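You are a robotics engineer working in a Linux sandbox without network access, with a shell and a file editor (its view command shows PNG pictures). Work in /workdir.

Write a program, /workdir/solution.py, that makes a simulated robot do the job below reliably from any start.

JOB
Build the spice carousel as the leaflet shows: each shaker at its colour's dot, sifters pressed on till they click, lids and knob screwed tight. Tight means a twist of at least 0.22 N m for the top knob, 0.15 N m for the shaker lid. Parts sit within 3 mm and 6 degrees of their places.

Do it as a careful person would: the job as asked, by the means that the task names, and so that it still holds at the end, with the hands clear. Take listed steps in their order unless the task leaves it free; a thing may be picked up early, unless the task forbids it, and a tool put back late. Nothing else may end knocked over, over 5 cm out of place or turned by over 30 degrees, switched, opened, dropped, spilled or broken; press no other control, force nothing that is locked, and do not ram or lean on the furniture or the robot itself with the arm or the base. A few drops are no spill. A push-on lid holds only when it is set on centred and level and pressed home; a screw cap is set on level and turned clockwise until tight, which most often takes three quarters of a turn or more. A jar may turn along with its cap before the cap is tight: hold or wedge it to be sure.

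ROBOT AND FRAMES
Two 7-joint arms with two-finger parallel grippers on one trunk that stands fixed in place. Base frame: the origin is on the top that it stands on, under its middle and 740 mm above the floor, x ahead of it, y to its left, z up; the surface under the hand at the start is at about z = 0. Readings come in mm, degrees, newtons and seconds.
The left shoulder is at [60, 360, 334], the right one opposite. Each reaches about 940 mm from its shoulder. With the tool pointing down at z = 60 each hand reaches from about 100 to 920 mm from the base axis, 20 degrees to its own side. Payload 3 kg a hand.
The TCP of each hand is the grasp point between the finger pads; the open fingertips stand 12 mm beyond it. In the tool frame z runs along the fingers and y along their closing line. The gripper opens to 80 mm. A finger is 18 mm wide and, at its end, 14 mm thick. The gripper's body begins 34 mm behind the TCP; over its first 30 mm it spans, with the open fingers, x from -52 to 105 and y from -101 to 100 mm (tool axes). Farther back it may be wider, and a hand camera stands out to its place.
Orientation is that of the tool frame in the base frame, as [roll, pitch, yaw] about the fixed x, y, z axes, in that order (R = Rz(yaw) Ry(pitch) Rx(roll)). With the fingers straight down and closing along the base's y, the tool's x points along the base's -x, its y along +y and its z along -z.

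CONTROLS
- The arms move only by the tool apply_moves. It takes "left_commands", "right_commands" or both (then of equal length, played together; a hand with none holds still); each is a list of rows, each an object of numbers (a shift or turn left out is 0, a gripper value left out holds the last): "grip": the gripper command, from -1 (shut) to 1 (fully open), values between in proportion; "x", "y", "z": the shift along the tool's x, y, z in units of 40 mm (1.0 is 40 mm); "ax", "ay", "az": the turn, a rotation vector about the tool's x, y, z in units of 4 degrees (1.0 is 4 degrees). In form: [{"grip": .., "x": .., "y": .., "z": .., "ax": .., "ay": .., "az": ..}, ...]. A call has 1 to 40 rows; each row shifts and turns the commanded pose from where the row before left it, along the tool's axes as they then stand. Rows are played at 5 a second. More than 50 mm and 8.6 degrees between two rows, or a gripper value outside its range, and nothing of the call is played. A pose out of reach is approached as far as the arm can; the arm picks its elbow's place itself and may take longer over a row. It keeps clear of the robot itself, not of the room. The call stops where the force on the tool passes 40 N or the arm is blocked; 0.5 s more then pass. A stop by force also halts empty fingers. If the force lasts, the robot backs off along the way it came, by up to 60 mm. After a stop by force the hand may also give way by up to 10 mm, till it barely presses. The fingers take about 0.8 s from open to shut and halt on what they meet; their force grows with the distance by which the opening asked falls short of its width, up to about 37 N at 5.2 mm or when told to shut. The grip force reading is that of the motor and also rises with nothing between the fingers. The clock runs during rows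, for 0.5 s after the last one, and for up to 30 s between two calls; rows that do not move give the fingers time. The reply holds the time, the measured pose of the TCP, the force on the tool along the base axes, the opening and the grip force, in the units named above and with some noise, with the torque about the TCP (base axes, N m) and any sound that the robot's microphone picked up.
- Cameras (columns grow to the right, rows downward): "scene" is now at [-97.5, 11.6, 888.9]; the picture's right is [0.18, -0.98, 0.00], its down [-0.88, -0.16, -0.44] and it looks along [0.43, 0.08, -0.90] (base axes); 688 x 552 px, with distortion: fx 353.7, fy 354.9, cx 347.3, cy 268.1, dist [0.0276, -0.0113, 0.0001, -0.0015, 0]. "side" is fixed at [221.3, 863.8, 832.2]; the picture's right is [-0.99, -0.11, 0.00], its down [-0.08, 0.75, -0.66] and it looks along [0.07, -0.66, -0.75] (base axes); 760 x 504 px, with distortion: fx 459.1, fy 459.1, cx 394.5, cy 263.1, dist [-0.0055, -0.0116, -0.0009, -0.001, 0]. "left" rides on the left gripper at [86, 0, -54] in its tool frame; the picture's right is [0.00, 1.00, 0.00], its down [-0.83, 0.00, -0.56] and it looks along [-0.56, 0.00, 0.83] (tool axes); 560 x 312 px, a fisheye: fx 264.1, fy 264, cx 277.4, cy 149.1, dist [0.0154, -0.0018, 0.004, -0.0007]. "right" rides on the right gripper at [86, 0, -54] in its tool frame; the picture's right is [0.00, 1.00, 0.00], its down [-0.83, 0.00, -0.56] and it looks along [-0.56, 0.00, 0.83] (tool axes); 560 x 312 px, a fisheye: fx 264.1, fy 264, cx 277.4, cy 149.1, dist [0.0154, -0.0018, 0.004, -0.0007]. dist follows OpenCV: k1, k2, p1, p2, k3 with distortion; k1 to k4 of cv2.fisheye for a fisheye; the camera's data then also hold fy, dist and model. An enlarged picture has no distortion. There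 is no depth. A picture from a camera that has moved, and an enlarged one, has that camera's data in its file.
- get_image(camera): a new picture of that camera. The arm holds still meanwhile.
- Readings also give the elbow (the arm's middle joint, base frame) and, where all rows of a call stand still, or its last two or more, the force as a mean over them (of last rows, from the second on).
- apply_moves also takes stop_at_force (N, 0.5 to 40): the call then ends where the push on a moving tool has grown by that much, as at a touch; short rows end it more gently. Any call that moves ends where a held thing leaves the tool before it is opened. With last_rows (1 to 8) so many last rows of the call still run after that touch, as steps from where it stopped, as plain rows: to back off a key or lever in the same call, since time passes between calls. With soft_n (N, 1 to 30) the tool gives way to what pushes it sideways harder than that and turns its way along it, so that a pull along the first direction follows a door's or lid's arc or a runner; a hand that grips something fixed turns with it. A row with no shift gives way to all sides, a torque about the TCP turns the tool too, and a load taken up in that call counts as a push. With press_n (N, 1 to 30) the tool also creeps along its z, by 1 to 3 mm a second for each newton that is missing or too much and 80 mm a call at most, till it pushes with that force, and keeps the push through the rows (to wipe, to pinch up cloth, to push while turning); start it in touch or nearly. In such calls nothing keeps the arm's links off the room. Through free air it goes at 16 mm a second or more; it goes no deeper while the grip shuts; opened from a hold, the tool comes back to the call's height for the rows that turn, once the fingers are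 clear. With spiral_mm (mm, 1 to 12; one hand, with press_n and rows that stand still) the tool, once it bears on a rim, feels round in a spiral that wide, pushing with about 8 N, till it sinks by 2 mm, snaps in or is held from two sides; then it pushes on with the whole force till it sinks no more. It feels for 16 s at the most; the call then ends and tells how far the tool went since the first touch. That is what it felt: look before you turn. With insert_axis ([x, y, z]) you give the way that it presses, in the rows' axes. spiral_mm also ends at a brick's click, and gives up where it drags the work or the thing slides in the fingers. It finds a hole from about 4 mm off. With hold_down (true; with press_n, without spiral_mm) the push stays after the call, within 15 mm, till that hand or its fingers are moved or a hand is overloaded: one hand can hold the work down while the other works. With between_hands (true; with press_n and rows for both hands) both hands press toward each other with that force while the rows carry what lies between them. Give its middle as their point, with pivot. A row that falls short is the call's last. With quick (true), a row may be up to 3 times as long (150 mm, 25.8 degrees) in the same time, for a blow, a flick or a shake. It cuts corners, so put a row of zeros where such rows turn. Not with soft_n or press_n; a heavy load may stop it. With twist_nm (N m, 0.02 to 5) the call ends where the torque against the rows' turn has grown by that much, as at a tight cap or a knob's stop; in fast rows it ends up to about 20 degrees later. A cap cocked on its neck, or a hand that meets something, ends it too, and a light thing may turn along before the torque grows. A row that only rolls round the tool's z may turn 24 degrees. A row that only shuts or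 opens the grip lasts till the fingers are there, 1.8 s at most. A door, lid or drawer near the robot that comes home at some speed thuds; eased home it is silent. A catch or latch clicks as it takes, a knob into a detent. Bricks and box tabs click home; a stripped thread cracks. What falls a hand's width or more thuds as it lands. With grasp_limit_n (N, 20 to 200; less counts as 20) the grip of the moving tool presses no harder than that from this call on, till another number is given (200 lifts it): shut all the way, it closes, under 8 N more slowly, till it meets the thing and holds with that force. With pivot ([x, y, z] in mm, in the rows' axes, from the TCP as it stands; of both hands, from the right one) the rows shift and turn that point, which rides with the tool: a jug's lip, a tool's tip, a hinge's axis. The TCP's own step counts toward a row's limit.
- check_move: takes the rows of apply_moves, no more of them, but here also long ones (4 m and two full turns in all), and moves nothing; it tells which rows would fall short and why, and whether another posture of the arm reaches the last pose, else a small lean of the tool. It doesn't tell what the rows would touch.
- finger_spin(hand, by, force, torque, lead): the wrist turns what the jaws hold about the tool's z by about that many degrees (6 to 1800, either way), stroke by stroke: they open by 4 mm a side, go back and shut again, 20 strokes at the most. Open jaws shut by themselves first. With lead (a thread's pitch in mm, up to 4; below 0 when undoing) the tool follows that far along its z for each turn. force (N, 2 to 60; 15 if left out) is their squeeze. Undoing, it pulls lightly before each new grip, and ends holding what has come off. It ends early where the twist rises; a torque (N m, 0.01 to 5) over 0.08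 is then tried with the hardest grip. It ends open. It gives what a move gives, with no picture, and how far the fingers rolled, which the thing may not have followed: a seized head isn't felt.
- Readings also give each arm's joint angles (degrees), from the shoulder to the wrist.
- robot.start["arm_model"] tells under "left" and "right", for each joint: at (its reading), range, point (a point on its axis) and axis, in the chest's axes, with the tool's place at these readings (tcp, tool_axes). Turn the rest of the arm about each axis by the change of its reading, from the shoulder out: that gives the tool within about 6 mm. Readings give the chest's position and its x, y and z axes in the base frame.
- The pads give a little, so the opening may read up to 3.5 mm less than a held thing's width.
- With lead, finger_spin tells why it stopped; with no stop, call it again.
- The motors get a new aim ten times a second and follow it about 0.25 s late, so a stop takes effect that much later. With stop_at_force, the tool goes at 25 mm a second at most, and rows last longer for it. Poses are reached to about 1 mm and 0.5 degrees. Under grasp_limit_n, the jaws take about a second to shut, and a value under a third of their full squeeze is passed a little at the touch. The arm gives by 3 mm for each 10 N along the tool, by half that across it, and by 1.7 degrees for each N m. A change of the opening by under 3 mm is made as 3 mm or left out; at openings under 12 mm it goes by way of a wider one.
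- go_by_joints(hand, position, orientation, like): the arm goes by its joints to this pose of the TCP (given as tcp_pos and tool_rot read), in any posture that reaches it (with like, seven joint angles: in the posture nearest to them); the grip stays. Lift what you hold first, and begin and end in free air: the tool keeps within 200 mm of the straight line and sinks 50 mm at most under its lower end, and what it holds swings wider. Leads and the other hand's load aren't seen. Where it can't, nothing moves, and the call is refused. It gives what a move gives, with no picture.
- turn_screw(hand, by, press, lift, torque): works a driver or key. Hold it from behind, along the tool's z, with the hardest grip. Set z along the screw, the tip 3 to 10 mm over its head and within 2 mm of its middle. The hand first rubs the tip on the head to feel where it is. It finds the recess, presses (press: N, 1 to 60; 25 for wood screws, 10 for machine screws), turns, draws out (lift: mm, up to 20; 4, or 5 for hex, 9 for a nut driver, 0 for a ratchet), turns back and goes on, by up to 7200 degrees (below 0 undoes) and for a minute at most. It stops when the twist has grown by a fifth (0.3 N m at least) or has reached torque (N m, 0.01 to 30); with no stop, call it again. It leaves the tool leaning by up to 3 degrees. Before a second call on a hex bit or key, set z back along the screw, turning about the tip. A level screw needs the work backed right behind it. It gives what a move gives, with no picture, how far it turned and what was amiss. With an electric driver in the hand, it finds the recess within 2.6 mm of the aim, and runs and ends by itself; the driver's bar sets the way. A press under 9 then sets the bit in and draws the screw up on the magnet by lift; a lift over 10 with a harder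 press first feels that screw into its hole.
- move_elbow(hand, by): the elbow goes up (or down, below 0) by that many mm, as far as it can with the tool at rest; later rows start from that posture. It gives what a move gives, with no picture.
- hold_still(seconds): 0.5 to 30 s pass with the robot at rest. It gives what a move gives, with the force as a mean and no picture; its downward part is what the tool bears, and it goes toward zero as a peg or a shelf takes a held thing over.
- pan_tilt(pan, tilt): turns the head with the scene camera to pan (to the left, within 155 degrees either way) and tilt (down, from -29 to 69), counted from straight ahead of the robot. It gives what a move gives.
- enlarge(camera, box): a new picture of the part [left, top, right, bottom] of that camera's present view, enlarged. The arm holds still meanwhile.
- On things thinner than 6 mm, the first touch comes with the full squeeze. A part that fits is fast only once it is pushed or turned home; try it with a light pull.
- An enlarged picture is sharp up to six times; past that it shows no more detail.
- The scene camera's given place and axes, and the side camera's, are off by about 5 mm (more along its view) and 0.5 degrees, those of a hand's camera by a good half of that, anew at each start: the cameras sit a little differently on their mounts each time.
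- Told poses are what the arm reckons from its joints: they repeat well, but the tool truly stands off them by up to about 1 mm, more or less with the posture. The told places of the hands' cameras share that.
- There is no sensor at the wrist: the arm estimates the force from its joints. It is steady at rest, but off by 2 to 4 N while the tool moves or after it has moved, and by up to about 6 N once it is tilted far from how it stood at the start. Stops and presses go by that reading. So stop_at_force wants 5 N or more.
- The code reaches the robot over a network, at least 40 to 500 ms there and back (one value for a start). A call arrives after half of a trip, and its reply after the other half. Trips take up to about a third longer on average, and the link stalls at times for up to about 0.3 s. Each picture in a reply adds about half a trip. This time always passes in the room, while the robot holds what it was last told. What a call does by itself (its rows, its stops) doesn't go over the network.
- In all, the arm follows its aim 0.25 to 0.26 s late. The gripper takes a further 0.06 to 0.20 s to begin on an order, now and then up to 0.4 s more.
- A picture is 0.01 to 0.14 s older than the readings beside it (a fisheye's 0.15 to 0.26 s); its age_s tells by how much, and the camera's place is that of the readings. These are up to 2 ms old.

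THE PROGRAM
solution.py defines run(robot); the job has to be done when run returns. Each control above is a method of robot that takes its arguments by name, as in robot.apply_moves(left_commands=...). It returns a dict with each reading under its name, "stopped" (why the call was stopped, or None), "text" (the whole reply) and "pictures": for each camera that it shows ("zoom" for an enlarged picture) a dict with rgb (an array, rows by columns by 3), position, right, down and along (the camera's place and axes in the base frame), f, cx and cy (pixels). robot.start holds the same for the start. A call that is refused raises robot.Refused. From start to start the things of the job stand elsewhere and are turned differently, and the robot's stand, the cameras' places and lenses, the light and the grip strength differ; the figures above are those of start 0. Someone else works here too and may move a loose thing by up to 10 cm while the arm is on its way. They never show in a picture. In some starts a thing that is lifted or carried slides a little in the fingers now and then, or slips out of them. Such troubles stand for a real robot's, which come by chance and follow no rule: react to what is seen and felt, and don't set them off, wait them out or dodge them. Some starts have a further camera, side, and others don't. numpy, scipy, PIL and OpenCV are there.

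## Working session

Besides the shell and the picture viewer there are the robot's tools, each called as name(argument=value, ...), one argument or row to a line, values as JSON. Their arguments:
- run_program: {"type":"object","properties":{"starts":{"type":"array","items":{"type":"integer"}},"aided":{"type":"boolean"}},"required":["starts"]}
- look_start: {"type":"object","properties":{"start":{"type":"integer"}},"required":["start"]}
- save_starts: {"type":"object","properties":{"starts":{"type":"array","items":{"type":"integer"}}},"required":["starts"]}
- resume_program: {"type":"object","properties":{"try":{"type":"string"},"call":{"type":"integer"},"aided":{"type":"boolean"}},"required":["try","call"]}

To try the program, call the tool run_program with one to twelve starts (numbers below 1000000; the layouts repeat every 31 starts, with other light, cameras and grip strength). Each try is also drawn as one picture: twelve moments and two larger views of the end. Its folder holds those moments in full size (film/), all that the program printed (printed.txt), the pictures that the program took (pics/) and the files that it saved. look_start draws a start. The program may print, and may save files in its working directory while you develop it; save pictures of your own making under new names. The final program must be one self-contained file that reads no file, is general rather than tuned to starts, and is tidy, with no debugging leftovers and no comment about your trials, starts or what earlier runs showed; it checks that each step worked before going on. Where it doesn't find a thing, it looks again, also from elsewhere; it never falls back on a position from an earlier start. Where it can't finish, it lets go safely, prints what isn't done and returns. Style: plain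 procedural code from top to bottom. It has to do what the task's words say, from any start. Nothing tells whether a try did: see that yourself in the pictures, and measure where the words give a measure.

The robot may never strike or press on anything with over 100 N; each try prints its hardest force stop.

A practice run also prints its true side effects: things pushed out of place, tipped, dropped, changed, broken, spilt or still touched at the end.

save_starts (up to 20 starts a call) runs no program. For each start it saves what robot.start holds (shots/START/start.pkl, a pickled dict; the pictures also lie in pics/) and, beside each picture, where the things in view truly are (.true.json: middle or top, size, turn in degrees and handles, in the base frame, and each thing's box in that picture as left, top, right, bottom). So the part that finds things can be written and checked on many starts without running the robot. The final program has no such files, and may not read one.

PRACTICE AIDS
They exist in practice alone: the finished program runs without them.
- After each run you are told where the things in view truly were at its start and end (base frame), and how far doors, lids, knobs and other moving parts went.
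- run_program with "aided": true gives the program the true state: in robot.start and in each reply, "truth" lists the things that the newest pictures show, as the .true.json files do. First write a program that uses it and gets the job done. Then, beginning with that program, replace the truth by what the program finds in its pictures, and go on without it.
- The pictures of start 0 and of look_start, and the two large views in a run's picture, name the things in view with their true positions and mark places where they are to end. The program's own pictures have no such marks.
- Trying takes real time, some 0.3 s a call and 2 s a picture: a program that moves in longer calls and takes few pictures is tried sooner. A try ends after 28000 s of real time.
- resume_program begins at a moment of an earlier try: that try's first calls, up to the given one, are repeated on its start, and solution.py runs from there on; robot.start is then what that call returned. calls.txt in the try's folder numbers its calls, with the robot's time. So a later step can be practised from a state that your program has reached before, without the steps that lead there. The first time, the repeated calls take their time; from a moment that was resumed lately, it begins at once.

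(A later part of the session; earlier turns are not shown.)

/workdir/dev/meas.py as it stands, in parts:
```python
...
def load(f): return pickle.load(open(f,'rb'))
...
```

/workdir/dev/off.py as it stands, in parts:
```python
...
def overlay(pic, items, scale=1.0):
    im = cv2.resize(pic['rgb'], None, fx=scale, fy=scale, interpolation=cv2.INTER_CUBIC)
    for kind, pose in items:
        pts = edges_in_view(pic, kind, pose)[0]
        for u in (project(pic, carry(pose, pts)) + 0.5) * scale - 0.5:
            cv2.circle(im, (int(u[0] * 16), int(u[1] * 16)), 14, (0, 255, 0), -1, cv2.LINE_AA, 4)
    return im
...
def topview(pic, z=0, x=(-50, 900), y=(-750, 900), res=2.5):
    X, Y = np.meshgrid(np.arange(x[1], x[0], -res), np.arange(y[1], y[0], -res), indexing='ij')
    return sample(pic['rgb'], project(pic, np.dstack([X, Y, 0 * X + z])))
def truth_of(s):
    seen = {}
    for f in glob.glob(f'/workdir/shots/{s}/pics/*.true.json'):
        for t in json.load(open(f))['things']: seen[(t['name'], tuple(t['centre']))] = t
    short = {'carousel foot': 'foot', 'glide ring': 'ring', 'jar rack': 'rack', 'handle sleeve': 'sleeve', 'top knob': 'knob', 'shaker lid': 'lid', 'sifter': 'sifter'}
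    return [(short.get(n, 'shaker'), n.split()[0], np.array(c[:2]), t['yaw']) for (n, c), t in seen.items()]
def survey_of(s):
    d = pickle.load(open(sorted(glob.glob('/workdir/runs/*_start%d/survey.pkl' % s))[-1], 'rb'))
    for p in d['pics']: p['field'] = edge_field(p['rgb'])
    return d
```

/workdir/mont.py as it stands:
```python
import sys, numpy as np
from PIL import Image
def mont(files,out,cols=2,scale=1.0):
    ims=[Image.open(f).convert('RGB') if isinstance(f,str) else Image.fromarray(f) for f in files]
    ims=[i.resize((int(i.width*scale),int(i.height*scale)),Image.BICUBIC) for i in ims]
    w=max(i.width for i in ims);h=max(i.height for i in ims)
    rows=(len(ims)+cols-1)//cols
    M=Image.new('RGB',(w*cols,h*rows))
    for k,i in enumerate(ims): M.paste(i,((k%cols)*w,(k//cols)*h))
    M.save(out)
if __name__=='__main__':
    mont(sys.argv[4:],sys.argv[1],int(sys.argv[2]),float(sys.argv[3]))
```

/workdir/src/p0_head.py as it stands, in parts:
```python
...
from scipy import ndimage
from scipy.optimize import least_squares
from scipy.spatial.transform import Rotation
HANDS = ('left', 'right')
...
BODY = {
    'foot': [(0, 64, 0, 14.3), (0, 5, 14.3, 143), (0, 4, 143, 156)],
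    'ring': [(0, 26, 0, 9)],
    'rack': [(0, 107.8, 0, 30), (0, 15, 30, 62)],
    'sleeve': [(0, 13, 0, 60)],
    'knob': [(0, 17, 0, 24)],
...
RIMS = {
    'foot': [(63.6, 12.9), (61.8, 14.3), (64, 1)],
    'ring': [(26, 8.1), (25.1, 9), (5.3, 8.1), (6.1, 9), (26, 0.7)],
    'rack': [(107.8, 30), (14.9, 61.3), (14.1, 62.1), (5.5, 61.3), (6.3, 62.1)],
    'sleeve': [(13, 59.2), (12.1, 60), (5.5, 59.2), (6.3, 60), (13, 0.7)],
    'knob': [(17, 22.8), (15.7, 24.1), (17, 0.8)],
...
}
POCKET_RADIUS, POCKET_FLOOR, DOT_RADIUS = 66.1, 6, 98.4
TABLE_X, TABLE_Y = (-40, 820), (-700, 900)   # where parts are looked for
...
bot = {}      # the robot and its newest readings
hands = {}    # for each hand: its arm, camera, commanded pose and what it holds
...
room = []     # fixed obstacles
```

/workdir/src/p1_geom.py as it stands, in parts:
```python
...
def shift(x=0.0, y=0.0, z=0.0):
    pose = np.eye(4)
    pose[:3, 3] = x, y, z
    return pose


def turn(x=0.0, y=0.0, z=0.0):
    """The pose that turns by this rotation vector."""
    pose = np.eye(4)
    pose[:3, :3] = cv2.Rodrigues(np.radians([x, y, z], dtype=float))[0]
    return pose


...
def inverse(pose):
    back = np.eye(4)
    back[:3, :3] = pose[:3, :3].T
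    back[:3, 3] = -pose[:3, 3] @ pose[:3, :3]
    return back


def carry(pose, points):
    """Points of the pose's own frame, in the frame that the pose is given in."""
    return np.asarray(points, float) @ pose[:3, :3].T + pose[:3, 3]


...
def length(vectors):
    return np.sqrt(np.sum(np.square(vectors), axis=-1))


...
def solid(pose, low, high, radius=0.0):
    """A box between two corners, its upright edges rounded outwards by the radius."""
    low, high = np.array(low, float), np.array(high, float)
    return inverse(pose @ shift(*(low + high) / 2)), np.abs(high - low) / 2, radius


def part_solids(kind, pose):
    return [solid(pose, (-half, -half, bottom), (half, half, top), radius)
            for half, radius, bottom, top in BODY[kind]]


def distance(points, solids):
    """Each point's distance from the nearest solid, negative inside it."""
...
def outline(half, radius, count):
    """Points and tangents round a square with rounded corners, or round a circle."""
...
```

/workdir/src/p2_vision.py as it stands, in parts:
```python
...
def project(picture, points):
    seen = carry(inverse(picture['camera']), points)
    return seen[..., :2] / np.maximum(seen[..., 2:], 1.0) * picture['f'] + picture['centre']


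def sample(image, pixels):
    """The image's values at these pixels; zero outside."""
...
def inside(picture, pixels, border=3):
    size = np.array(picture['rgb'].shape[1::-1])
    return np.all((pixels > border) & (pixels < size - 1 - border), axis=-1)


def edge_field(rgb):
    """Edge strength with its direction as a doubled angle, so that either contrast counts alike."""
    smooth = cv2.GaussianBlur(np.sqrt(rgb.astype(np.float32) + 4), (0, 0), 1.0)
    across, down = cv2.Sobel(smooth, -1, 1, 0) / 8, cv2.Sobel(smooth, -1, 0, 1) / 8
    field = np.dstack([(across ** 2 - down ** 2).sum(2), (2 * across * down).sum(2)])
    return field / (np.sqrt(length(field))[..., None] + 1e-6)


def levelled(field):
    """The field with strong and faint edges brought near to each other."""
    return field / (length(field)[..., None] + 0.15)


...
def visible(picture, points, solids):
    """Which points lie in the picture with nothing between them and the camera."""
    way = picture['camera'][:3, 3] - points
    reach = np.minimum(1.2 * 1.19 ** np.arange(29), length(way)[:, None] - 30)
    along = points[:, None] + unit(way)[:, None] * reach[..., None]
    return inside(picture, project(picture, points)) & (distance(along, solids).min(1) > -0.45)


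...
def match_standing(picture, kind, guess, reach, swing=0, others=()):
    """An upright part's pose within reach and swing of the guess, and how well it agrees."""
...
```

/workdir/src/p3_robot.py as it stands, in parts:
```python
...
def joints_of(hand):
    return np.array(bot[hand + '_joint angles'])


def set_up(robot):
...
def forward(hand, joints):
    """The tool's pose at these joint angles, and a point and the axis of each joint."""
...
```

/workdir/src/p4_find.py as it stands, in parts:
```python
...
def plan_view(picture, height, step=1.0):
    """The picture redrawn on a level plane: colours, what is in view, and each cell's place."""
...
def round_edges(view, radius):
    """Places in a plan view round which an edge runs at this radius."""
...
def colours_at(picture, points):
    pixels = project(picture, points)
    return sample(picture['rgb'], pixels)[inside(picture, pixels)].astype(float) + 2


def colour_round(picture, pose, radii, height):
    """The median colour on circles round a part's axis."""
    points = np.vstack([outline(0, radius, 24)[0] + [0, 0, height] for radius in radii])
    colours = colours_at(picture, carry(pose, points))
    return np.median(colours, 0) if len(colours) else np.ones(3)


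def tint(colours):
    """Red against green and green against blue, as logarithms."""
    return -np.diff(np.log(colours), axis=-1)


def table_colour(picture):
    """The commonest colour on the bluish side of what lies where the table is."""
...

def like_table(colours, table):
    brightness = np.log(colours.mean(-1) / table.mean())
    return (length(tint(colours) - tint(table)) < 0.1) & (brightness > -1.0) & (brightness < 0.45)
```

View /workdir/runs/013_start6/film.png

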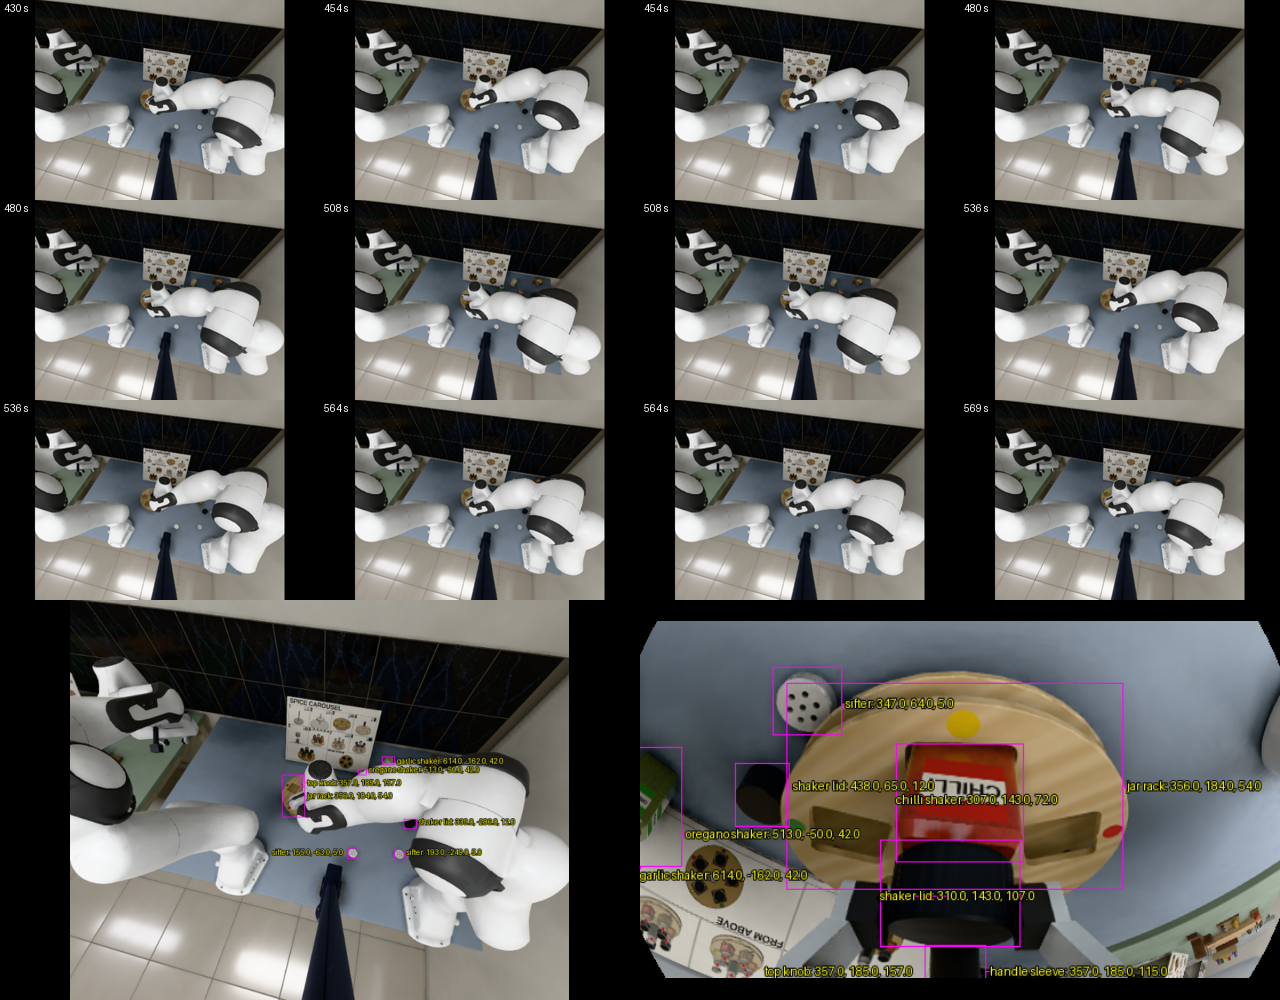

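```bash
cd /workdir; ls runs/002_start0 runs/003_start0 | head -60; cat runs/007_start6/solution.py | sed -n '/^def run/,$p'
```

```text
runs/002_start0:
calls.txt
film
film.png
pics
printed.txt
solution.py
z_foot.png
z_jars.png
z_l1.png
z_l2.png
z_l3.png
z_l4.png
z_leaf.png
z_mast.png
z_mid.png
z_rack.png
z_sfoot.png
z_sj.png
z_srack.png

runs/003_start0:
calls.txt
film
film.png
h0.pkl
h0.png
h1.pkl
h1.png
h2.pkl
h2.png
h3.pkl
h3.png
h4.pkl
h4.png
l0.pkl
l0.png
l1.pkl
l1.png
l2.pkl
l2.png
l3.pkl
l3.png
pics
printed.txt
solution.py
def run(robot):
    set_up(robot)
    h = 'left'
    foot = shift(344, 182)
    goto(h, hand_pose((480, 219, 260), 180), z=330)
    ring = calibrate(h, 'ring', shift(485, 219), 150)
    goto(h, hand_pose((350, 182, 230), 150), z=230)
    foot, _ = locate(h, 'foot', foot, 6)
    grip = pick(h, 'ring', ring, 150, 0, 13.5, 52, travel=230)
    above = lambda z, heading: shift(*foot[:2, 3], z) @ turn(z=heading - heading_of(inverse(grip))) @ inverse(grip)
    goto(h, above(165, 150), z=190); brief(h, 'over rod')
    keep(snap(h, carry(foot, [0, 0, 150]), 50), 'over', [('foot', foot), ('ring', tool(h) @ grip)])
    move(h, [above(116, 150)], stop_at_force=8); brief(h, 'lowered')
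    move(h, [], gap=70); brief(h, 'released')
    move(h, [shift(z=100) @ hands[h]['aim']], rest=2); brief(h, 'up')
    locate(h, 'ring', foot @ shift(z=14.3), 5, rad=80)
    foot, _ = locate(h, 'foot', foot, 6)
    grip = pick(h, 'rack', shift(395, 552) @ turn(z=0), 180, 0, 50, 30, travel=230)
    goto(h, above(165, 150), z=220); brief(h, 'over rod')
    grip = in_hand(h, 'rack', grip)
    move(h, [above(163, 150)], rest=1)
    move(h, [above(78, 150)], stop_at_force=8); brief(h, 'lowered')
    move(h, [], gap=50); brief(h, 'released')
    move(h, [shift(z=100) @ hands[h]['aim']], rest=2); brief(h, 'up')
    locate(h, 'rack', foot @ shift(z=23.3), 5, 36)
    grip = pick(h, 'sleeve', shift(281, 317), 170, -25, 54, 26, travel=230)
    goto(h, above(165, 150), z=235); brief(h, 'over rod')
    move(h, [above(80, 150)], stop_at_force=8); brief(h, 'lowered')
    move(h, [], gap=50); brief(h, 'released')
    move(h, [shift(z=80) @ hands[h]['aim']], rest=2); brief(h, 'up')
    locate(h, 'sleeve', foot @ shift(z=85.3), 5)
    grip = pick(h, 'knob', shift(505, 317), 180, 0, 16, 34, travel=230)
    goto(h, above(165, 150), z=200); brief(h, 'over rod')
    move(h, [above(140, 150)], stop_at_force=6); brief(h, 'lowered')
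    print('knob bottom', (tool(h) @ grip)[:3, 3], 'foot', foot[:3, 3], 'grip', grip.tolist(), hands[h]['mount'].tolist())
    scene('end')
```

```bash
cd /workdir; python3 mont.py v/a.png 2 0.9 runs/002_start0/z_l1.png runs/002_start0/z_l2.png runs/002_start0/z_l3.png runs/002_start0/z_l4.png
```

```text
(no output)
```

View /workdir/v/a.png

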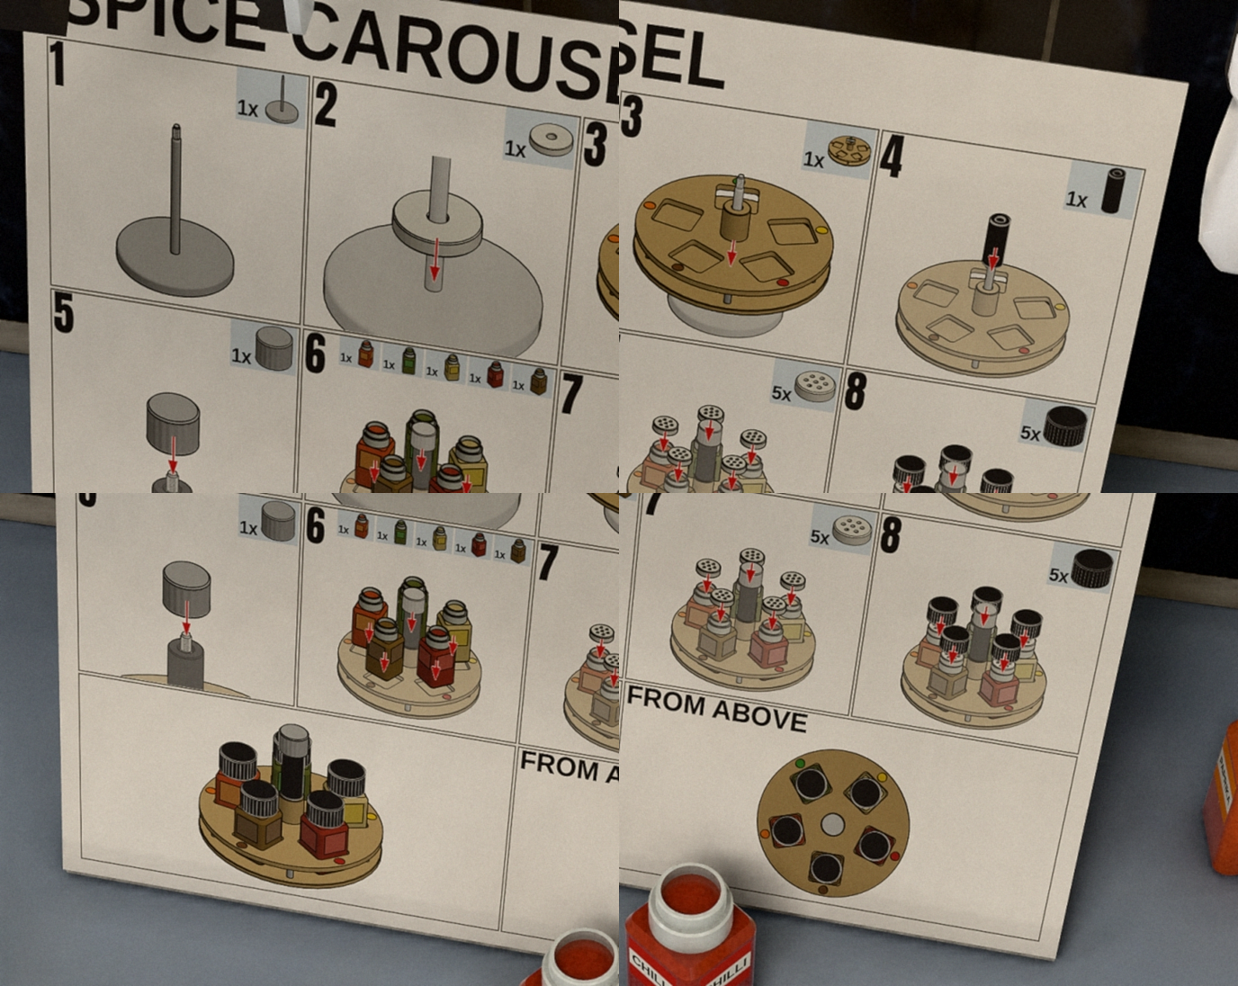

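```bash
cd /workdir; cat > /tmp/t5.py <<'E'
exec(open('/workdir/dev/off.py').read())
class R: pass
r=R(); r.start=pickle.load(open('shots/0/start.pkl','rb')); set_up(r)
for h in HANDS:
    p,pts,ax=forward(h,joints_of(h)); print(h,p[:3,3]); print(np.c_[pts,ax,hands[h]['limits']])
for s in range(16):
    st=pickle.load(open('shots/%d/start.pkl'%s,'rb'))
    print(s,st['left_tcp_pos'],st['left_tool_rot'],st['right_tcp_pos'],st['right_tool_rot'],st['head pan, tilt'],st['chest position'],st['arm_model']['left']['point'][0], len(truth_of(s)))
E
python3 /tmp/t5.py; head -c 1200 runs/013_start6/calls.txt; tail -5 runs/013_start6/calls.txt | cut -c1-200; ls runs/013_start6/pics | head; ls runs/013_start6/pics | wc -l
```

```text
left [610.77 286.47 336.5 ]
[[  60.    360.    334.      0.      0.     -1.   -164.    164.  ]
 [  60.    360.    334.      0.08    1.      0.    -99.     99.  ]
 [  66.56  359.48  650.     -0.02    0.     -1.   -164.    164.  ]
 [ 148.36  348.54  648.25    0.13    0.99   -0.      6.    174.  ]
 [ 523.52  298.36  543.56   -0.88    0.12    0.46 -164.    164.  ]
 [ 523.52  298.36  543.56    0.13    0.99   -0.    -33.    179.  ]
 [ 610.74  286.6   436.5     0.      0.      1.   -209.    119.  ]]
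right [ 534.31 -152.16  307.63]
[[  60.   -360.    334.      0.      0.      1.   -164.    164.  ]
 [  60.   -360.    334.     -0.31    0.95    0.    -99.     99.  ]
 [  41.14 -366.15  649.39   -0.06   -0.02    1.   -164.    164.  ]
 [ 116.55 -333.17  654.53   -0.4     0.92   -0.01    6.    174.  ]
 [ 453.19 -187.16  514.49    0.77    0.33   -0.54 -164.    164.  ]
 [ 453.19 -187.16  514.49   -0.4     0.92   -0.    -33.    179.  ]
 [ 534.16 -152.22  407.63    0.      0.     -1.   -209.    119.  ]]
0 [610.9, 286.7, 337.2] [-179.9, 0.0, -179.9] [534.0, -152.2, 307.2] [180.0, 0.0, -180.0] [10.4, 63.9] [-0.0, -0.0, 334.0] [60.0, 360.0, 0.0] 16
1 [557.0, 410.9, 334.1] [180.0, 0.0, 180.0] [546.2, -103.2, 253.8] [-180.0, 0.0, 180.0] [18.2, 65.0] [-0.1, 0.0, 333.9] [60.0, 360.0, 0.0] 16
2 [501.3, 184.6, 298.4] [-180.0, 0.0, 180.0] [514.9, -205.5, 304.2] [-180.0, 0.0, -180.0] [22.1, 65.4] [0.1, 0.1, 334.2] [60.0, 360.0, 0.0] 16
3 [562.7, 70.0, 324.2] [-180.0, 0.0, 180.0] [546.1, -416.7, 286.2] [-180.0, 0.1, 179.9] [7.1, 65.0] [-0.2, 0.1, 334.1] [60.0, 360.0, 0.0] 16
4 [554.1, 75.6, 256.8] [-180.0, -0.1, 179.9] [505.2, -346.0, 323.5] [180.0, 0.0, 180.0] [11.9, 63.4] [-0.1, -0.0, 333.8] [60.0, 360.0, 0.0] 16
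5 [493.6, 281.8, 324.2] [180.0, 0.0, 180.0] [613.1, -299.7, 322.2] [180.0, 0.0, -180.0] [22.8, 66.2] [0.1, -0.1, 334.0] [60.0, 360.0, 0.0] 16
6 [554.4, 75.5, 311.3] [-180.0, 0.0, -180.0] [465.1, -311.3, 303.9] [180.0, 0.0, -180.0] [13.0, 60.9] [0.0, -0.1, 334.1] [60.0, 360.0, 0.0] 16
7 [515.9, 348.7, 294.6] [-180.0, 0.1, -180.0] [582.1, -147.1, 352.2] [180.0, 0.0, 180.0] [20.1, 63.8] [0.1, 0.0, 334.0] [60.0, 360.0, 0.0] 16
8 [620.6, 314.5, 320.6] [-180.0, 0.0, 180.0] [544.7, -127.8, 322.1] [180.0, 0.0, -180.0] [17.2, 57.0] [-0.1, -0.0, 334.1] [60.0, 360.0, 0.0] 16
9 [545.1, 234.6, 273.5] [180.0, 0.0, 180.0] [527.9, -245.8, 289.4] [-180.0, 0.0, 180.0] [13.5, 64.0] [-0.1, -0.0, 334.2] [60.0, 360.0, 0.0] 16
10 [552.8, 322.8, 300.3] [180.0, -0.1, -180.0] [612.1, -149.6, 315.0] [180.0, 0.0, 180.0] [22.0, 64.4] [-0.0, -0.1, 333.8] [60.0, 360.0, 0.0] 16
11 [639.9, -82.1, 262.0] [-180.0, 0.0, 180.0] [427.3, -480.3, 299.5] [-180.0, 0.0, 180.0] [7.7, 62.1] [0.2, 0.2, 334.1] [60.0, 360.0, 0.0] 16
12 [561.4, 368.7, 264.3] [180.0, 0.0, 180.0] [586.5, -200.1, 303.5] [-180.0, 0.0, -180.0] [21.2, 64.6] [-0.2, 0.1, 334.0] [60.0, 360.0, 0.0] 16
13 [546.7, 220.4, 350.0] [180.0, 0.0, 180.0] [499.3, -258.8, 301.0] [-180.0, 0.0, -179.9] [17.5, 64.9] [0.0, 0.0, 334.0] [60.0, 360.0, 0.0] 16
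14 [648.1, 123.4, 342.3] [-180.0, 0.0, 180.0] [485.8, -371.4, 256.1] [-180.0, -0.1, 180.0] [12.7, 57.6] [0.1, -0.1, 334.0] [60.0, 360.0, 0.0] 16
15 [520.3, 312.4, 330.5] [-180.0, 0.0, 179.9] [530.5, -180.9, 275.4] [-180.0, 0.1, 179.9] [19.2, 62.3] [0.1, -0.0, 333.9] [60.0, 360.0, 0.0] 16
1 2.9 s apply_moves
2 5.4 s apply_moves
3 5.8 s enlarge
4 8.2 s apply_moves
5 8.6 s enlarge
6 12.0 s apply_moves
7 12.4 s enlarge
8 15.7 s apply_moves
9 16.1 s enlarge
10 18.5 s apply_moves
11 18.9 s enlarge
12 24.6 s apply_moves
13 25.0 s enlarge
14 28.8 s apply_moves
15 29.2 s enlarge
16 32.6 s apply_moves
17 33.0 s enlarge
18 34.7 s apply_moves
19 36.7 s apply_moves
20 38.2 s apply_moves
21 38.6 s enlarge
22 42.1 s apply_moves
23 42.6 s enlarge
24 45.6 s apply_moves
25 47.1 s apply_moves
26 49.0 s apply_moves
27 49.4 s enlarge
28 50.2 s enlarge
29 54.5 s apply_moves
30 54.9 s enlarge
31 57.0 s apply_moves
32 58.5 s apply_moves
33 60.0 s apply_moves
34 60.4 s enlarge
35 65.0 s apply_moves
36 65.4 s enlarge
37 67.0 s apply_moves
38 71.3 s apply_moves
39 72.8 s apply_moves
40 74.7 s apply_moves
41 75.1 s enlarge
42 78.3 s apply_moves
43 78.8 s enlarge
44 80.5 s apply_moves
45 82.4 s apply_moves
46 83.8 s apply_moves
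47 84.3 s enlarge
48 87.8 s apply_moves
49 92.3 s apply_moves
50 93.6 s apply_moves
51 95.3 s apply_moves
52 95.8 s enlarge
53 99.3 s apply_moves
54 99.7 s enlarge
55 101.7 s apply_moves
56 103.2 s apply_moves
57 104.7 s apply_moves
58 105.0 s enlarge
59 108.6 s apply_m230 562.6 s apply_moves
231 564.1 s apply_moves
232 565.6 s apply_moves
233 567.1 s apply_moves
234 568.6 s apply_moves
235_zoom.json
235_zoom.png
241_zoom.json
241_zoom.png
4
```

```bash
cd /workdir; cat > /tmp/t6.py <<'E'
exec(open('/workdir/dev/off.py').read())
ims=[]
for s in (0,2,3,5,8,13):
    d=survey_of(s); ims.append(topview(d['pics'][0],res=2.6))
mont(ims,'v/a.png',2)
E
python3 /tmp/t6.py
```

```text
(no output)
```

View /workdir/v/a.png

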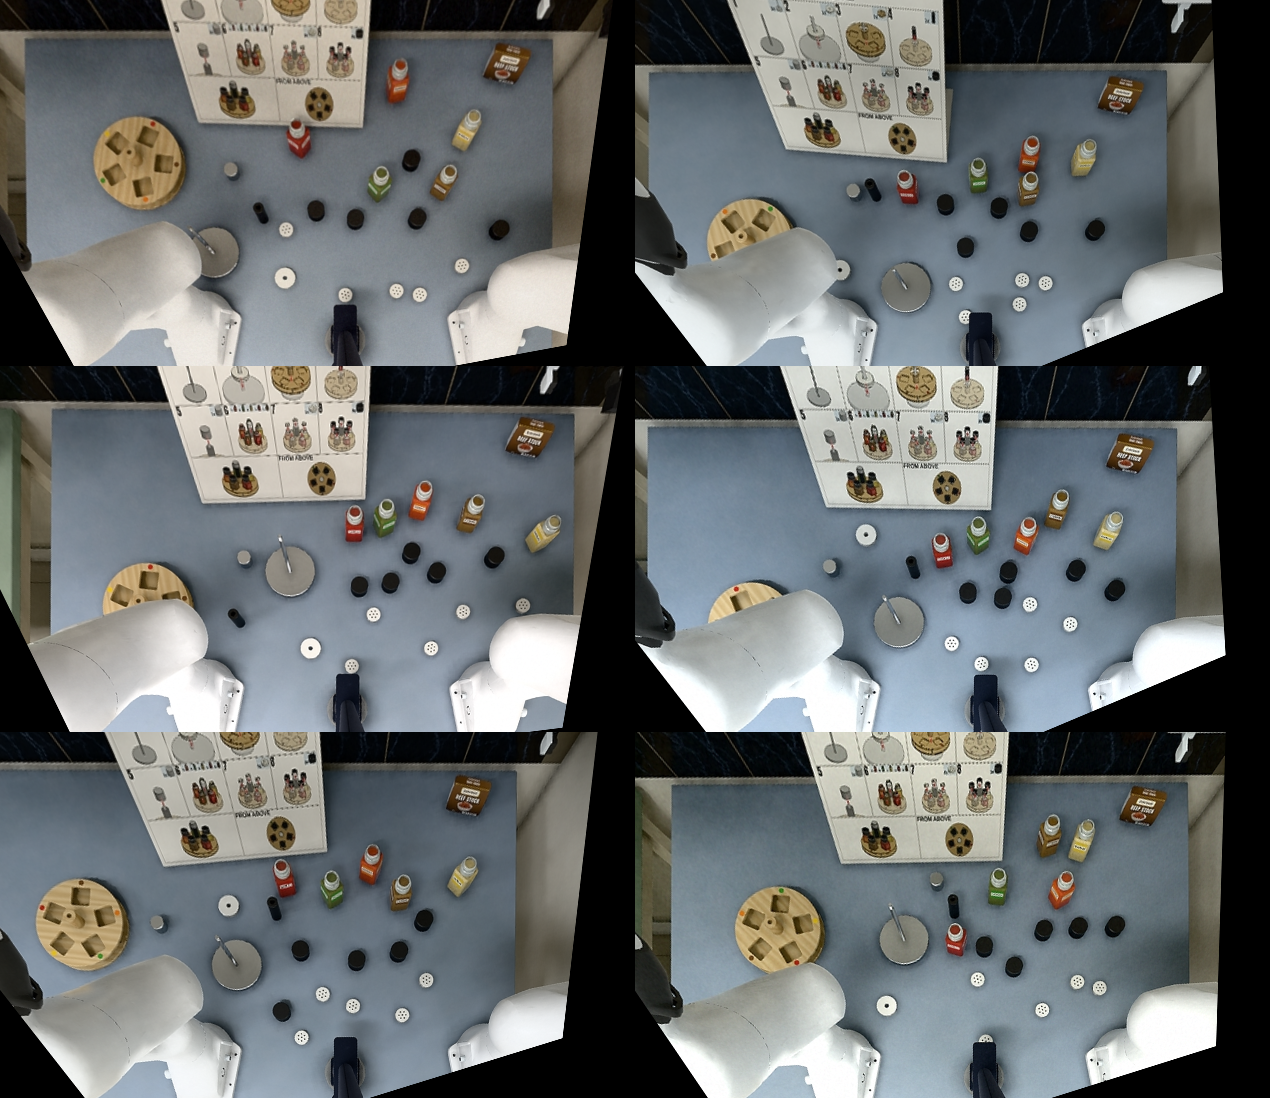

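```bash
cd /workdir; cat > /tmp/t7.py <<'E'
exec(open('/workdir/dev/off.py').read())
import pickle
rows=pickle.load(open('/tmp/rows.pkl','rb'))
for kind in BODY:
    good=[r for r in rows if r[0]==kind and r[1]]
    A=np.array([[r[5],r[6],r[7],r[8],*r[9],r[11]] for r in good]); print(kind,len(good),'\n  min',A.min(0),'\n  p10',np.percentile(A,10,0),'\n  med',np.median(A,0),'\n  max',A.max(0))
d=survey_of(0); print([p['rgb'].shape for p in d['pics']], [round(p['f']) for p in d['pics']])
ims=[pickle.load(open(f,'rb'))['rgb'] for f in sorted(glob.glob('runs/011_start6/e*.pkl'))[6:18]]
mont(ims,'v/a.png',4,0.55)
print(ims[0].shape)
E
python3 /tmp/t7.py
```

```text
foot 16 
  min [0.55 0.78 1.04 0.01 0.1  0.15 5.1 ] 
  p10 [0.71 0.91 1.06 0.99 0.12 0.15 6.4 ] 
  med [0.74 1.   1.16 1.32 0.13 0.16 7.81] 
  max [ 0.77  1.    1.31  1.68  0.15  0.19 16.16]
ring 14 
  min [0.65 0.69 1.48 0.04 0.09 0.12 3.61] 
  p10 [0.73 0.79 1.7  0.1  0.1  0.12 4.87] 
  med [0.9  1.   1.89 0.39 0.12 0.13 9.14] 
  max [ 0.92  1.    2.19  0.66  0.14  0.14 18.38]
rack 34 
  min [0.19 0.39 0.9  0.01 0.15 0.28 2.  ] 
  p10 [0.23 0.56 1.23 0.01 0.25 0.38 2.24] 
  med [ 0.76  0.77  1.45  1.11  0.27  0.44 10.05] 
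  max [ 0.9   1.    1.77  1.65  0.31  0.5  21.93]
sleeve 22 
  min [ 0.21  0.71  0.14  0.02 -0.52 -0.24  6.71] 
  p10 [ 0.25  0.75  0.16  0.02 -0.36 -0.19  7.21] 
  med [ 0.84  0.83  0.2   0.03  0.09  0.25 14.32] 
  max [ 0.86  0.89  0.27  0.18  0.27  0.37 18.68]
knob 23 
  min [ 0.25  0.64  0.7   1.03 -0.06 -0.02  3.  ] 
  p10 [0.35 0.75 0.83 1.08 0.01 0.04 6.71] 
  med [ 0.69  0.83  1.18  1.24  0.13  0.16 11.18] 
  max [ 0.76  1.    1.41  1.73  0.15  0.19 17.46]
shaker 100 
  min [0.31 0.37 0.74 0.01 0.06 0.13 1.41] 
  p10 [0.65 0.58 0.85 0.65 0.09 0.17 2.24] 
  med [0.77 0.69 1.08 0.85 0.18 0.23 9.95] 
  max [ 0.83  0.75  1.72  2.03  0.5   0.39 21.59]
sifter 36 
  min [0.38 0.52 1.61 0.01 0.08 0.12 2.24] 
  p10 [0.85 0.72 1.72 0.06 0.1  0.12 3.22] 
  med [0.88 1.   2.05 0.1  0.12 0.13 9.43] 
  max [ 0.93  1.    2.38  0.35  0.14  0.15 14.32]
lid 75 
  min [ 0.42  0.61  0.14  0.01 -0.5  -0.03  1.41] 
  p10 [0.47 0.78 0.17 0.16 0.07 0.09 4.68] 
  med [0.84 1.   0.22 0.22 0.13 0.25 9.85] 
  max [ 0.89  1.    0.29  0.3   0.38  0.43 21.1 ]
[(548, 688, 3), (548, 688, 3), (548, 688, 3), (548, 688, 3), (548, 688, 3), (548, 688, 3), (548, 688, 3), (548, 688, 3), (548, 688, 3), (560, 560, 3), (560, 560, 3), (560, 560, 3), (560, 560, 3)] [453, 1074, 1096, 1126, 1162, 1241, 1274, 1301, 1330, 380, 315, 351, 330]
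(560, 560, 3)
```

View /workdir/v/a.png

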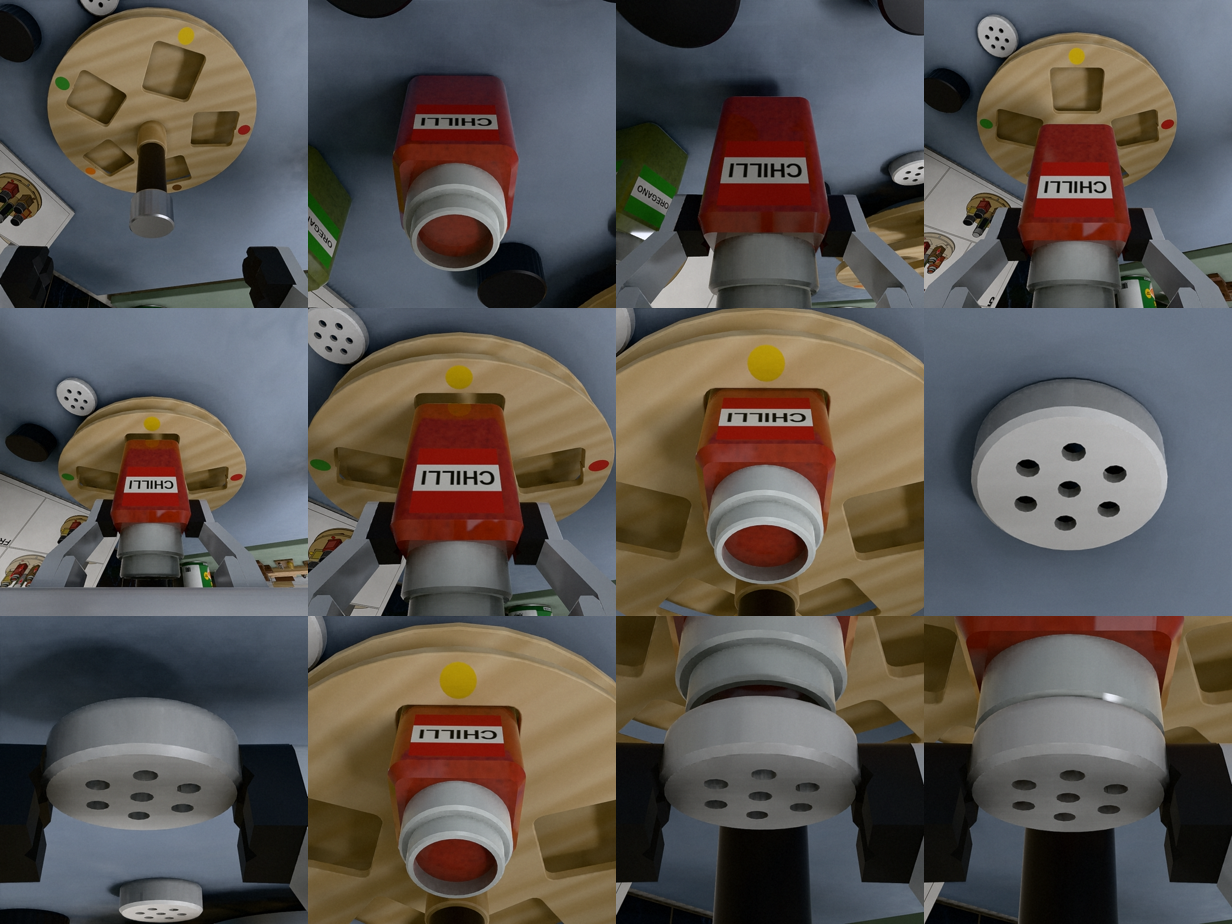

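```bash
cd /workdir; python3 - <<'E'
s=open('src/p4_find.py').read()
s=s[:s.index('def like_table')]
s+='''def like_table(colours, table):
    brightness = np.log(colours.mean(-1) / table.mean())
    return (length(tint(colours) - tint(table)) < 0.1) & (brightness > -1.0) & (brightness < 0.45)


def bare_share(picture, pose, radius, table):
    """The share of a circle on the table that shows the table's colour."""
    colours = colours_at(picture, carry(pose, outline(0, radius, 36)[0]))
    return like_table(colours, table).mean() if len(colours) else 0.0


def looks_like(picture, kind, pose, table):
    for radius, height, brightness, warmth in LOOKS[kind]:
        colour = colour_round(picture, pose, radius, height)
        if not (brightness[0] < colour.mean() / table.mean() < brightness[1]
                and warmth[0] < np.sum(tint(colour) - tint(table)) < warmth[1]):
            return False
    return True


def shade(colour, table):
    """A colour as its tint and brightness against the table's."""
    return np.r_[tint(colour) - tint(table), 0.5 * np.log(colour.mean() / table.mean())]


def spice_shade(picture, pose, table):
    points = np.vstack([outline(15.5, 6.5, 8)[0] + [0, 0, height] for height in (15, 25, 32, 54, 58)])
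    points = carry(pose, points)
    colours = colours_at(picture, points[visible(picture, points, part_solids('shaker', pose) + picture['hand'])])
    return shade(np.median(colours, 0), table) if len(colours) else np.zeros(3)


def nearest_spices(shades, known, names):
    """Shares the names out among the shades."""
    cost = [[length(seen - known[name]) for name in names] for seen in shades]
    return {int(row): names[column] for row, column in zip(*linear_sum_assignment(cost))}


def covered(picture, solids, margin=0.0):
    """A mask of the pixels in which the solids show."""
    mask = np.zeros(picture['rgb'].shape[:2], np.uint8)
    round_about = outline(0, 1, 12)[0]
    for into, half, radius in solids:
        rim = (radius + margin) * round_about + np.sign(round_about) * half
        corners = carry(inverse(into), np.vstack([rim + [0, 0, half[2]], rim - [0, 0, half[2]]]))
        corners = corners[carry(inverse(picture['camera']), corners)[:, 2] > 5]
        if len(corners):
            cv2.fillConvexPoly(mask, cv2.convexHull(project(picture, corners).astype(np.int32)), 1)
    return mask


def in_plain_view(picture, points, solids):
    pixels = project(picture, points)
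    return inside(picture, pixels, 8) & (sample(covered(picture, solids), pixels) == 0)


def solids_of(some):
    return [piece for thing in some for piece in part_solids(thing['kind'], thing['pose'])]


def top_of(kind, pose):
    return carry(pose, [0, 0, RIMS[kind][0][1]])


def scan(picture, screens):
    """The parts that stand on the table in a picture, where no screen hides it."""
    table, hidden, found, views = table_colour(picture), covered(picture, screens), [], {}
    for kind in LOOKS:
        radius, height = RIMS[kind][0]
        if height not in views:
            colours, shown, places = plan_view(picture, height)
            views[height] = levelled(edge_field(colours)), shown, places
        for place in round_edges(views[height], radius):
            guess, others = shift(*place[:2]), solids_of(found)
            if (sample(hidden, project(picture, place)) or not looks_like(picture, kind, guess, table)
                    or bare_share(picture, guess, 1.15 * RADIUS[kind] + 10, table) < 0.25
                    or distance(guess[:3, 3] + [0, 0, 5], others) < RADIUS[kind] - 6
                    or not visible(picture, place[None], others)[0]):
                continue
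            pose, worth = match_standing(picture, kind, guess, 4, SYMMETRY[kind] / 2, others)
            if worth > 0.5:
                found.append(dict(kind=kind, pose=pose, fitted=False, shade=spice_shade(picture, pose, table),
                                  blur=length(place - picture['camera'][:3, 3]) / worth))
    return found


def find_leaflet(picture):
    """The pose of the bright sheet that leans at the back of the table."""
    def border(inset):
        up, across = np.linspace(10, 250, 16), np.linspace(inset - 210, 210 - inset, 24)
        return np.vstack([np.c_[0 * across + inset, across], np.c_[up, 0 * up + across[0]],
                          np.c_[up, 0 * up + across[-1]]]) @ np.eye(3)[:2]

    light = np.log(cv2.GaussianBlur(picture['rgb'].min(2).astype(np.float32), (0, 0), 1) + 20)
    slides = np.array(list(itertools.product(range(400, 700, 6), range(-300, 600, 6), [10])), float)
    best = (-9, None)
    for yaw in range(-12, 13, 2):
        pose = turn(z=yaw) @ turn(y=-LEAFLET_SLOPE)
        inner, outer = (sample(light, project(picture, carry(pose, border(inset)) + slides[:, None]))
                        for inset in (6, -6))
        worth = np.clip(inner - outer, -0.4, 0.4).mean(1)
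        if worth.max() > best[0]:
            best = (worth.max(), shift(*slides[worth.argmax()]) @ pose)
    return best[1]


def map_room(picture):
    """Notes the bare table, and the walls, leaflet, mast and arm bases as obstacles."""
    colours, shown, places = plan_view(picture, 0, 5.0)
    bare = ndimage.binary_opening(like_table(colours + 2.0, table_colour(picture)) & shown, iterations=3)
    back = places[bare.sum(1) > 30, 0, 0].max()
    right, left = places[0, bare.sum(0) > 30, 1][[0, -1]]
    bot['table'] = dict(back=back, right=right, left=left, places=places[::4, ::4].reshape(-1, 3),
                        bare=5 * ndimage.distance_transform_edt(bare)[::4, ::4].ravel())
    base = np.eye(4)
    room[:] = [solid(base, (back, -1500, 0), (back + 100, 1500, 1200)),
               solid(base, (-500, right - 140, 0), (1000, right - 40, 1200)),
               solid(find_leaflet(picture), (-4, -214, -40), (300, 214, 3)),
               solid(base, (0, 0, 0), (0, 0, 48), 49), solid(base, (-45, -26, 48), (45, 26, 88)),
               solid(base, (-110, -26, 88), (82, 26, 110)),
               solid(shift(8, 0, 110) @ turn(y=-9), (0, 0, 0), (0, 0, 760), 18)]
    for hand in HANDS:
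        foot = shift(*hands[hand]['shoulder'][:2]) @ shift(-5)
        room.extend([solid(foot, (0, 0, 0), (0, 0, 140), 100), solid(foot, (0, 0, 140), (0, 0, 400), 85)])


'''
s=s.replace('''def colour_round(picture, pose, radii, height):
    """The median colour on circles round a part's axis."""
    points = np.vstack([outline(0, radius, 24)[0] + [0, 0, height] for radius in radii])
    colours = colours_at(picture, carry(pose, points))
''','''def colour_round(picture, pose, radius, height):
    """The median colour on a circle round a part's axis."""
    colours = colours_at(picture, carry(pose, outline(0, radius, 36)[0] + [0, 0, height]))
''')
open('src/p4_find.py','w').write(s)
h=open('src/p0_head.py').read()
h=h.replace('from scipy.optimize import least_squares','from scipy.optimize import least_squares, linear_sum_assignment')
h=h.replace('POCKET_RADIUS, POCKET_FLOOR','''# Colours on circles round a part's axis: (radius, height, brightness, warmth) against the table's.
# Large parts come first, as a piece of one may look like a small one.
LOOKS = {
    'rack': [(40, 30, (0.6, 2.6), (0.45, 1.3))],
    'foot': [(45, 14.3, (0.6, 2.0), (0.1, 0.45))],
    'shaker': [(6, 76, (0.2, 2.4), (0.45, 4)), (16, 75, (0.6, 3.5), (0.05, 1.2))],
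    'ring': [(18, 9, (1.25, 3.5), (0.1, 0.45))],
    'lid': [(14, 24.8, (0, 0.5), (-4, 4))],
    'sleeve': [(9.5, 60, (0, 0.5), (-4, 4))],
    'sifter': [(14.5, 10, (1.25, 3.5), (0.1, 0.45)), (0.3, 10, (0, 1.1), (-4, 4))],
    'knob': [(10, 24, (0.45, 2.6), (0, 0.5)), (0.3, 24, (0.45, 3), (-0.1, 0.5))],
}
RADIUS = {kind: 1.414 * prisms[0][0] + prisms[0][1] for kind, prisms in BODY.items()}
HEIGHT = {kind: prisms[-1][3] for kind, prisms in BODY.items()}
SYMMETRY = dict.fromkeys(BODY, 0) | {'shaker': 90, 'rack': 72}
LEAFLET_SLOPE = 61
POCKET_RADIUS, POCKET_FLOOR''')
open('src/p0_head.py','w').write(h)
E
cat > /tmp/t8.py <<'E'
exec(open('/workdir/dev/off.py').read())
class R: pass
ims=[]
for s in (0,2,3,5,8,13):
    r=R(); r.start=pickle.load(open('shots/%d/start.pkl'%s,'rb')); set_up(r)
    d=survey_of(s); tr=truth_of(s); t0=time.time()
    map_room(d['pics'][0]); t1=time.time()
    print(s,{k:bot['table'][k] for k in ('back','right','left')},inverse(room[2][0])[:3,3],'%.1f'%(t1-t0))
    al=[]
    for pic in d['pics'][1:9]:
        for f in scan(pic,room[2:3]):
            if not any(g['kind']==f['kind'] and length(g['pose'][:2,3]-f['pose'][:2,3])<15 for g in al): al.append(f)
    from collections import Counter
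    print('   ',dict(Counter(f['kind'] for f in al)),'%.1f s'%(time.time()-t1))
    for f in al:
        near=min(tr,key=lambda t:length(t[2]-f['pose'][:2,3])); dist=length(near[2]-f['pose'][:2,3])
        if f['kind']=='shaker': print('      ',near[1] if dist<25 else '?',f['shade'])
        elif dist<25 and near[0]!=f['kind']: print('      WRONG',f['kind'],near)
    pic=d['pics'][0]; im=overlay(pic,[(f['kind'],f['pose']) for f in al]); m=covered(pic,room[2:])
    im[cv2.morphologyEx(m,cv2.MORPH_GRADIENT,np.ones((2,2)))>0]=(255,0,0); ims.append(im[60:460])
mont(ims,'v/a.png',2)
E
python3 /tmp/t8.py
```

```text
0 {'back': np.float64(795.0), 'right': np.float64(-530.0), 'left': np.float64(830.0)} [655.88 164.93 130.47] 0.7
    {'lid': 5, 'sifter': 5, 'shaker': 4, 'ring': 1, 'sleeve': 1, 'foot': 1, 'knob': 1, 'rack': 1} 10.7 s
       cumin [ 0.24  0.37 -0.2 ]
       oregano [-0.13  0.64 -0.25]
       paprika [ 0.84  0.84 -0.18]
       garlic [0.18 0.41 0.12]
2 {'back': np.float64(715.0), 'right': np.float64(-480.0), 'left': np.float64(860.0)} [577.72 287.87 130.47] 0.5
    {'lid': 5, 'sifter': 5, 'foot': 1, 'shaker': 5, 'ring': 1, 'sleeve': 1, 'knob': 1, 'rack': 1} 10.7 s
       cumin [ 0.31  0.48 -0.21]
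       chilli [ 1.04  0.22 -0.31]
       paprika [ 0.67  0.49 -0.1 ]
       garlic [0.27 0.5  0.13]
       oregano [-0.08  0.62 -0.06]
3 {'back': np.float64(785.0), 'right': np.float64(-590.0), 'left': np.float64(765.0)} [631.88 165.07 130.47] 0.5
    {'lid': 5, 'sifter': 4, 'foot': 1, 'ring': 1, 'knob': 1, 'sleeve': 1, 'shaker': 5, 'rack': 1} 9.0 s
       paprika [ 0.66  0.43 -0.05]
       garlic [0.22 0.52 0.07]
       cumin [ 0.29  0.62 -0.14]
       oregano [-0.18  0.74 -0.18]
       chilli [ 0.92  0.1  -0.15]
5 {'back': np.float64(740.0), 'right': np.float64(-505.0), 'left': np.float64(865.0)} [607.88 188.93 130.47] 0.5
    {'lid': 5, 'sifter': 5, 'foot': 1, 'shaker': 5, 'ring': 1, 'sleeve': 1, 'knob': 1} 10.8 s
       paprika [ 0.68  0.75 -0.11]
       chilli [ 1.09  0.2  -0.29]
       cumin [ 0.35  0.4  -0.15]
       garlic [0.2  0.41 0.14]
       oregano [-0.14  0.71 -0.19]
8 {'back': np.float64(800.0), 'right': np.float64(-440.0), 'left': np.float64(895.0)} [649.72 270.13 130.47] 0.6
    {'lid': 5, 'sifter': 5, 'foot': 1, 'ring': 1, 'sleeve': 1, 'knob': 1, 'rack': 1, 'shaker': 5} 11.5 s
       cumin [ 0.3   0.52 -0.13]
       garlic [0.17 0.47 0.14]
       paprika [ 0.76  0.7  -0.09]
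       chilli [ 0.96  0.21 -0.14]
       oregano [-0.13  0.8  -0.1 ]
13 {'back': np.float64(765.0), 'right': np.float64(-535.0), 'left': np.float64(805.0)} [643.93 156.   130.47] 0.6
    {'lid': 5, 'sifter': 4, 'foot': 1, 'shaker': 5, 'ring': 2, 'rack': 1, 'sleeve': 1, 'knob': 1} 11.2 s
       chilli [ 0.88  0.24 -0.25]
       paprika [ 0.76  0.87 -0.04]
       garlic [0.17 0.37 0.06]
       cumin [ 0.34  0.79 -0.22]
       oregano [-0.08  0.63 -0.16]
```

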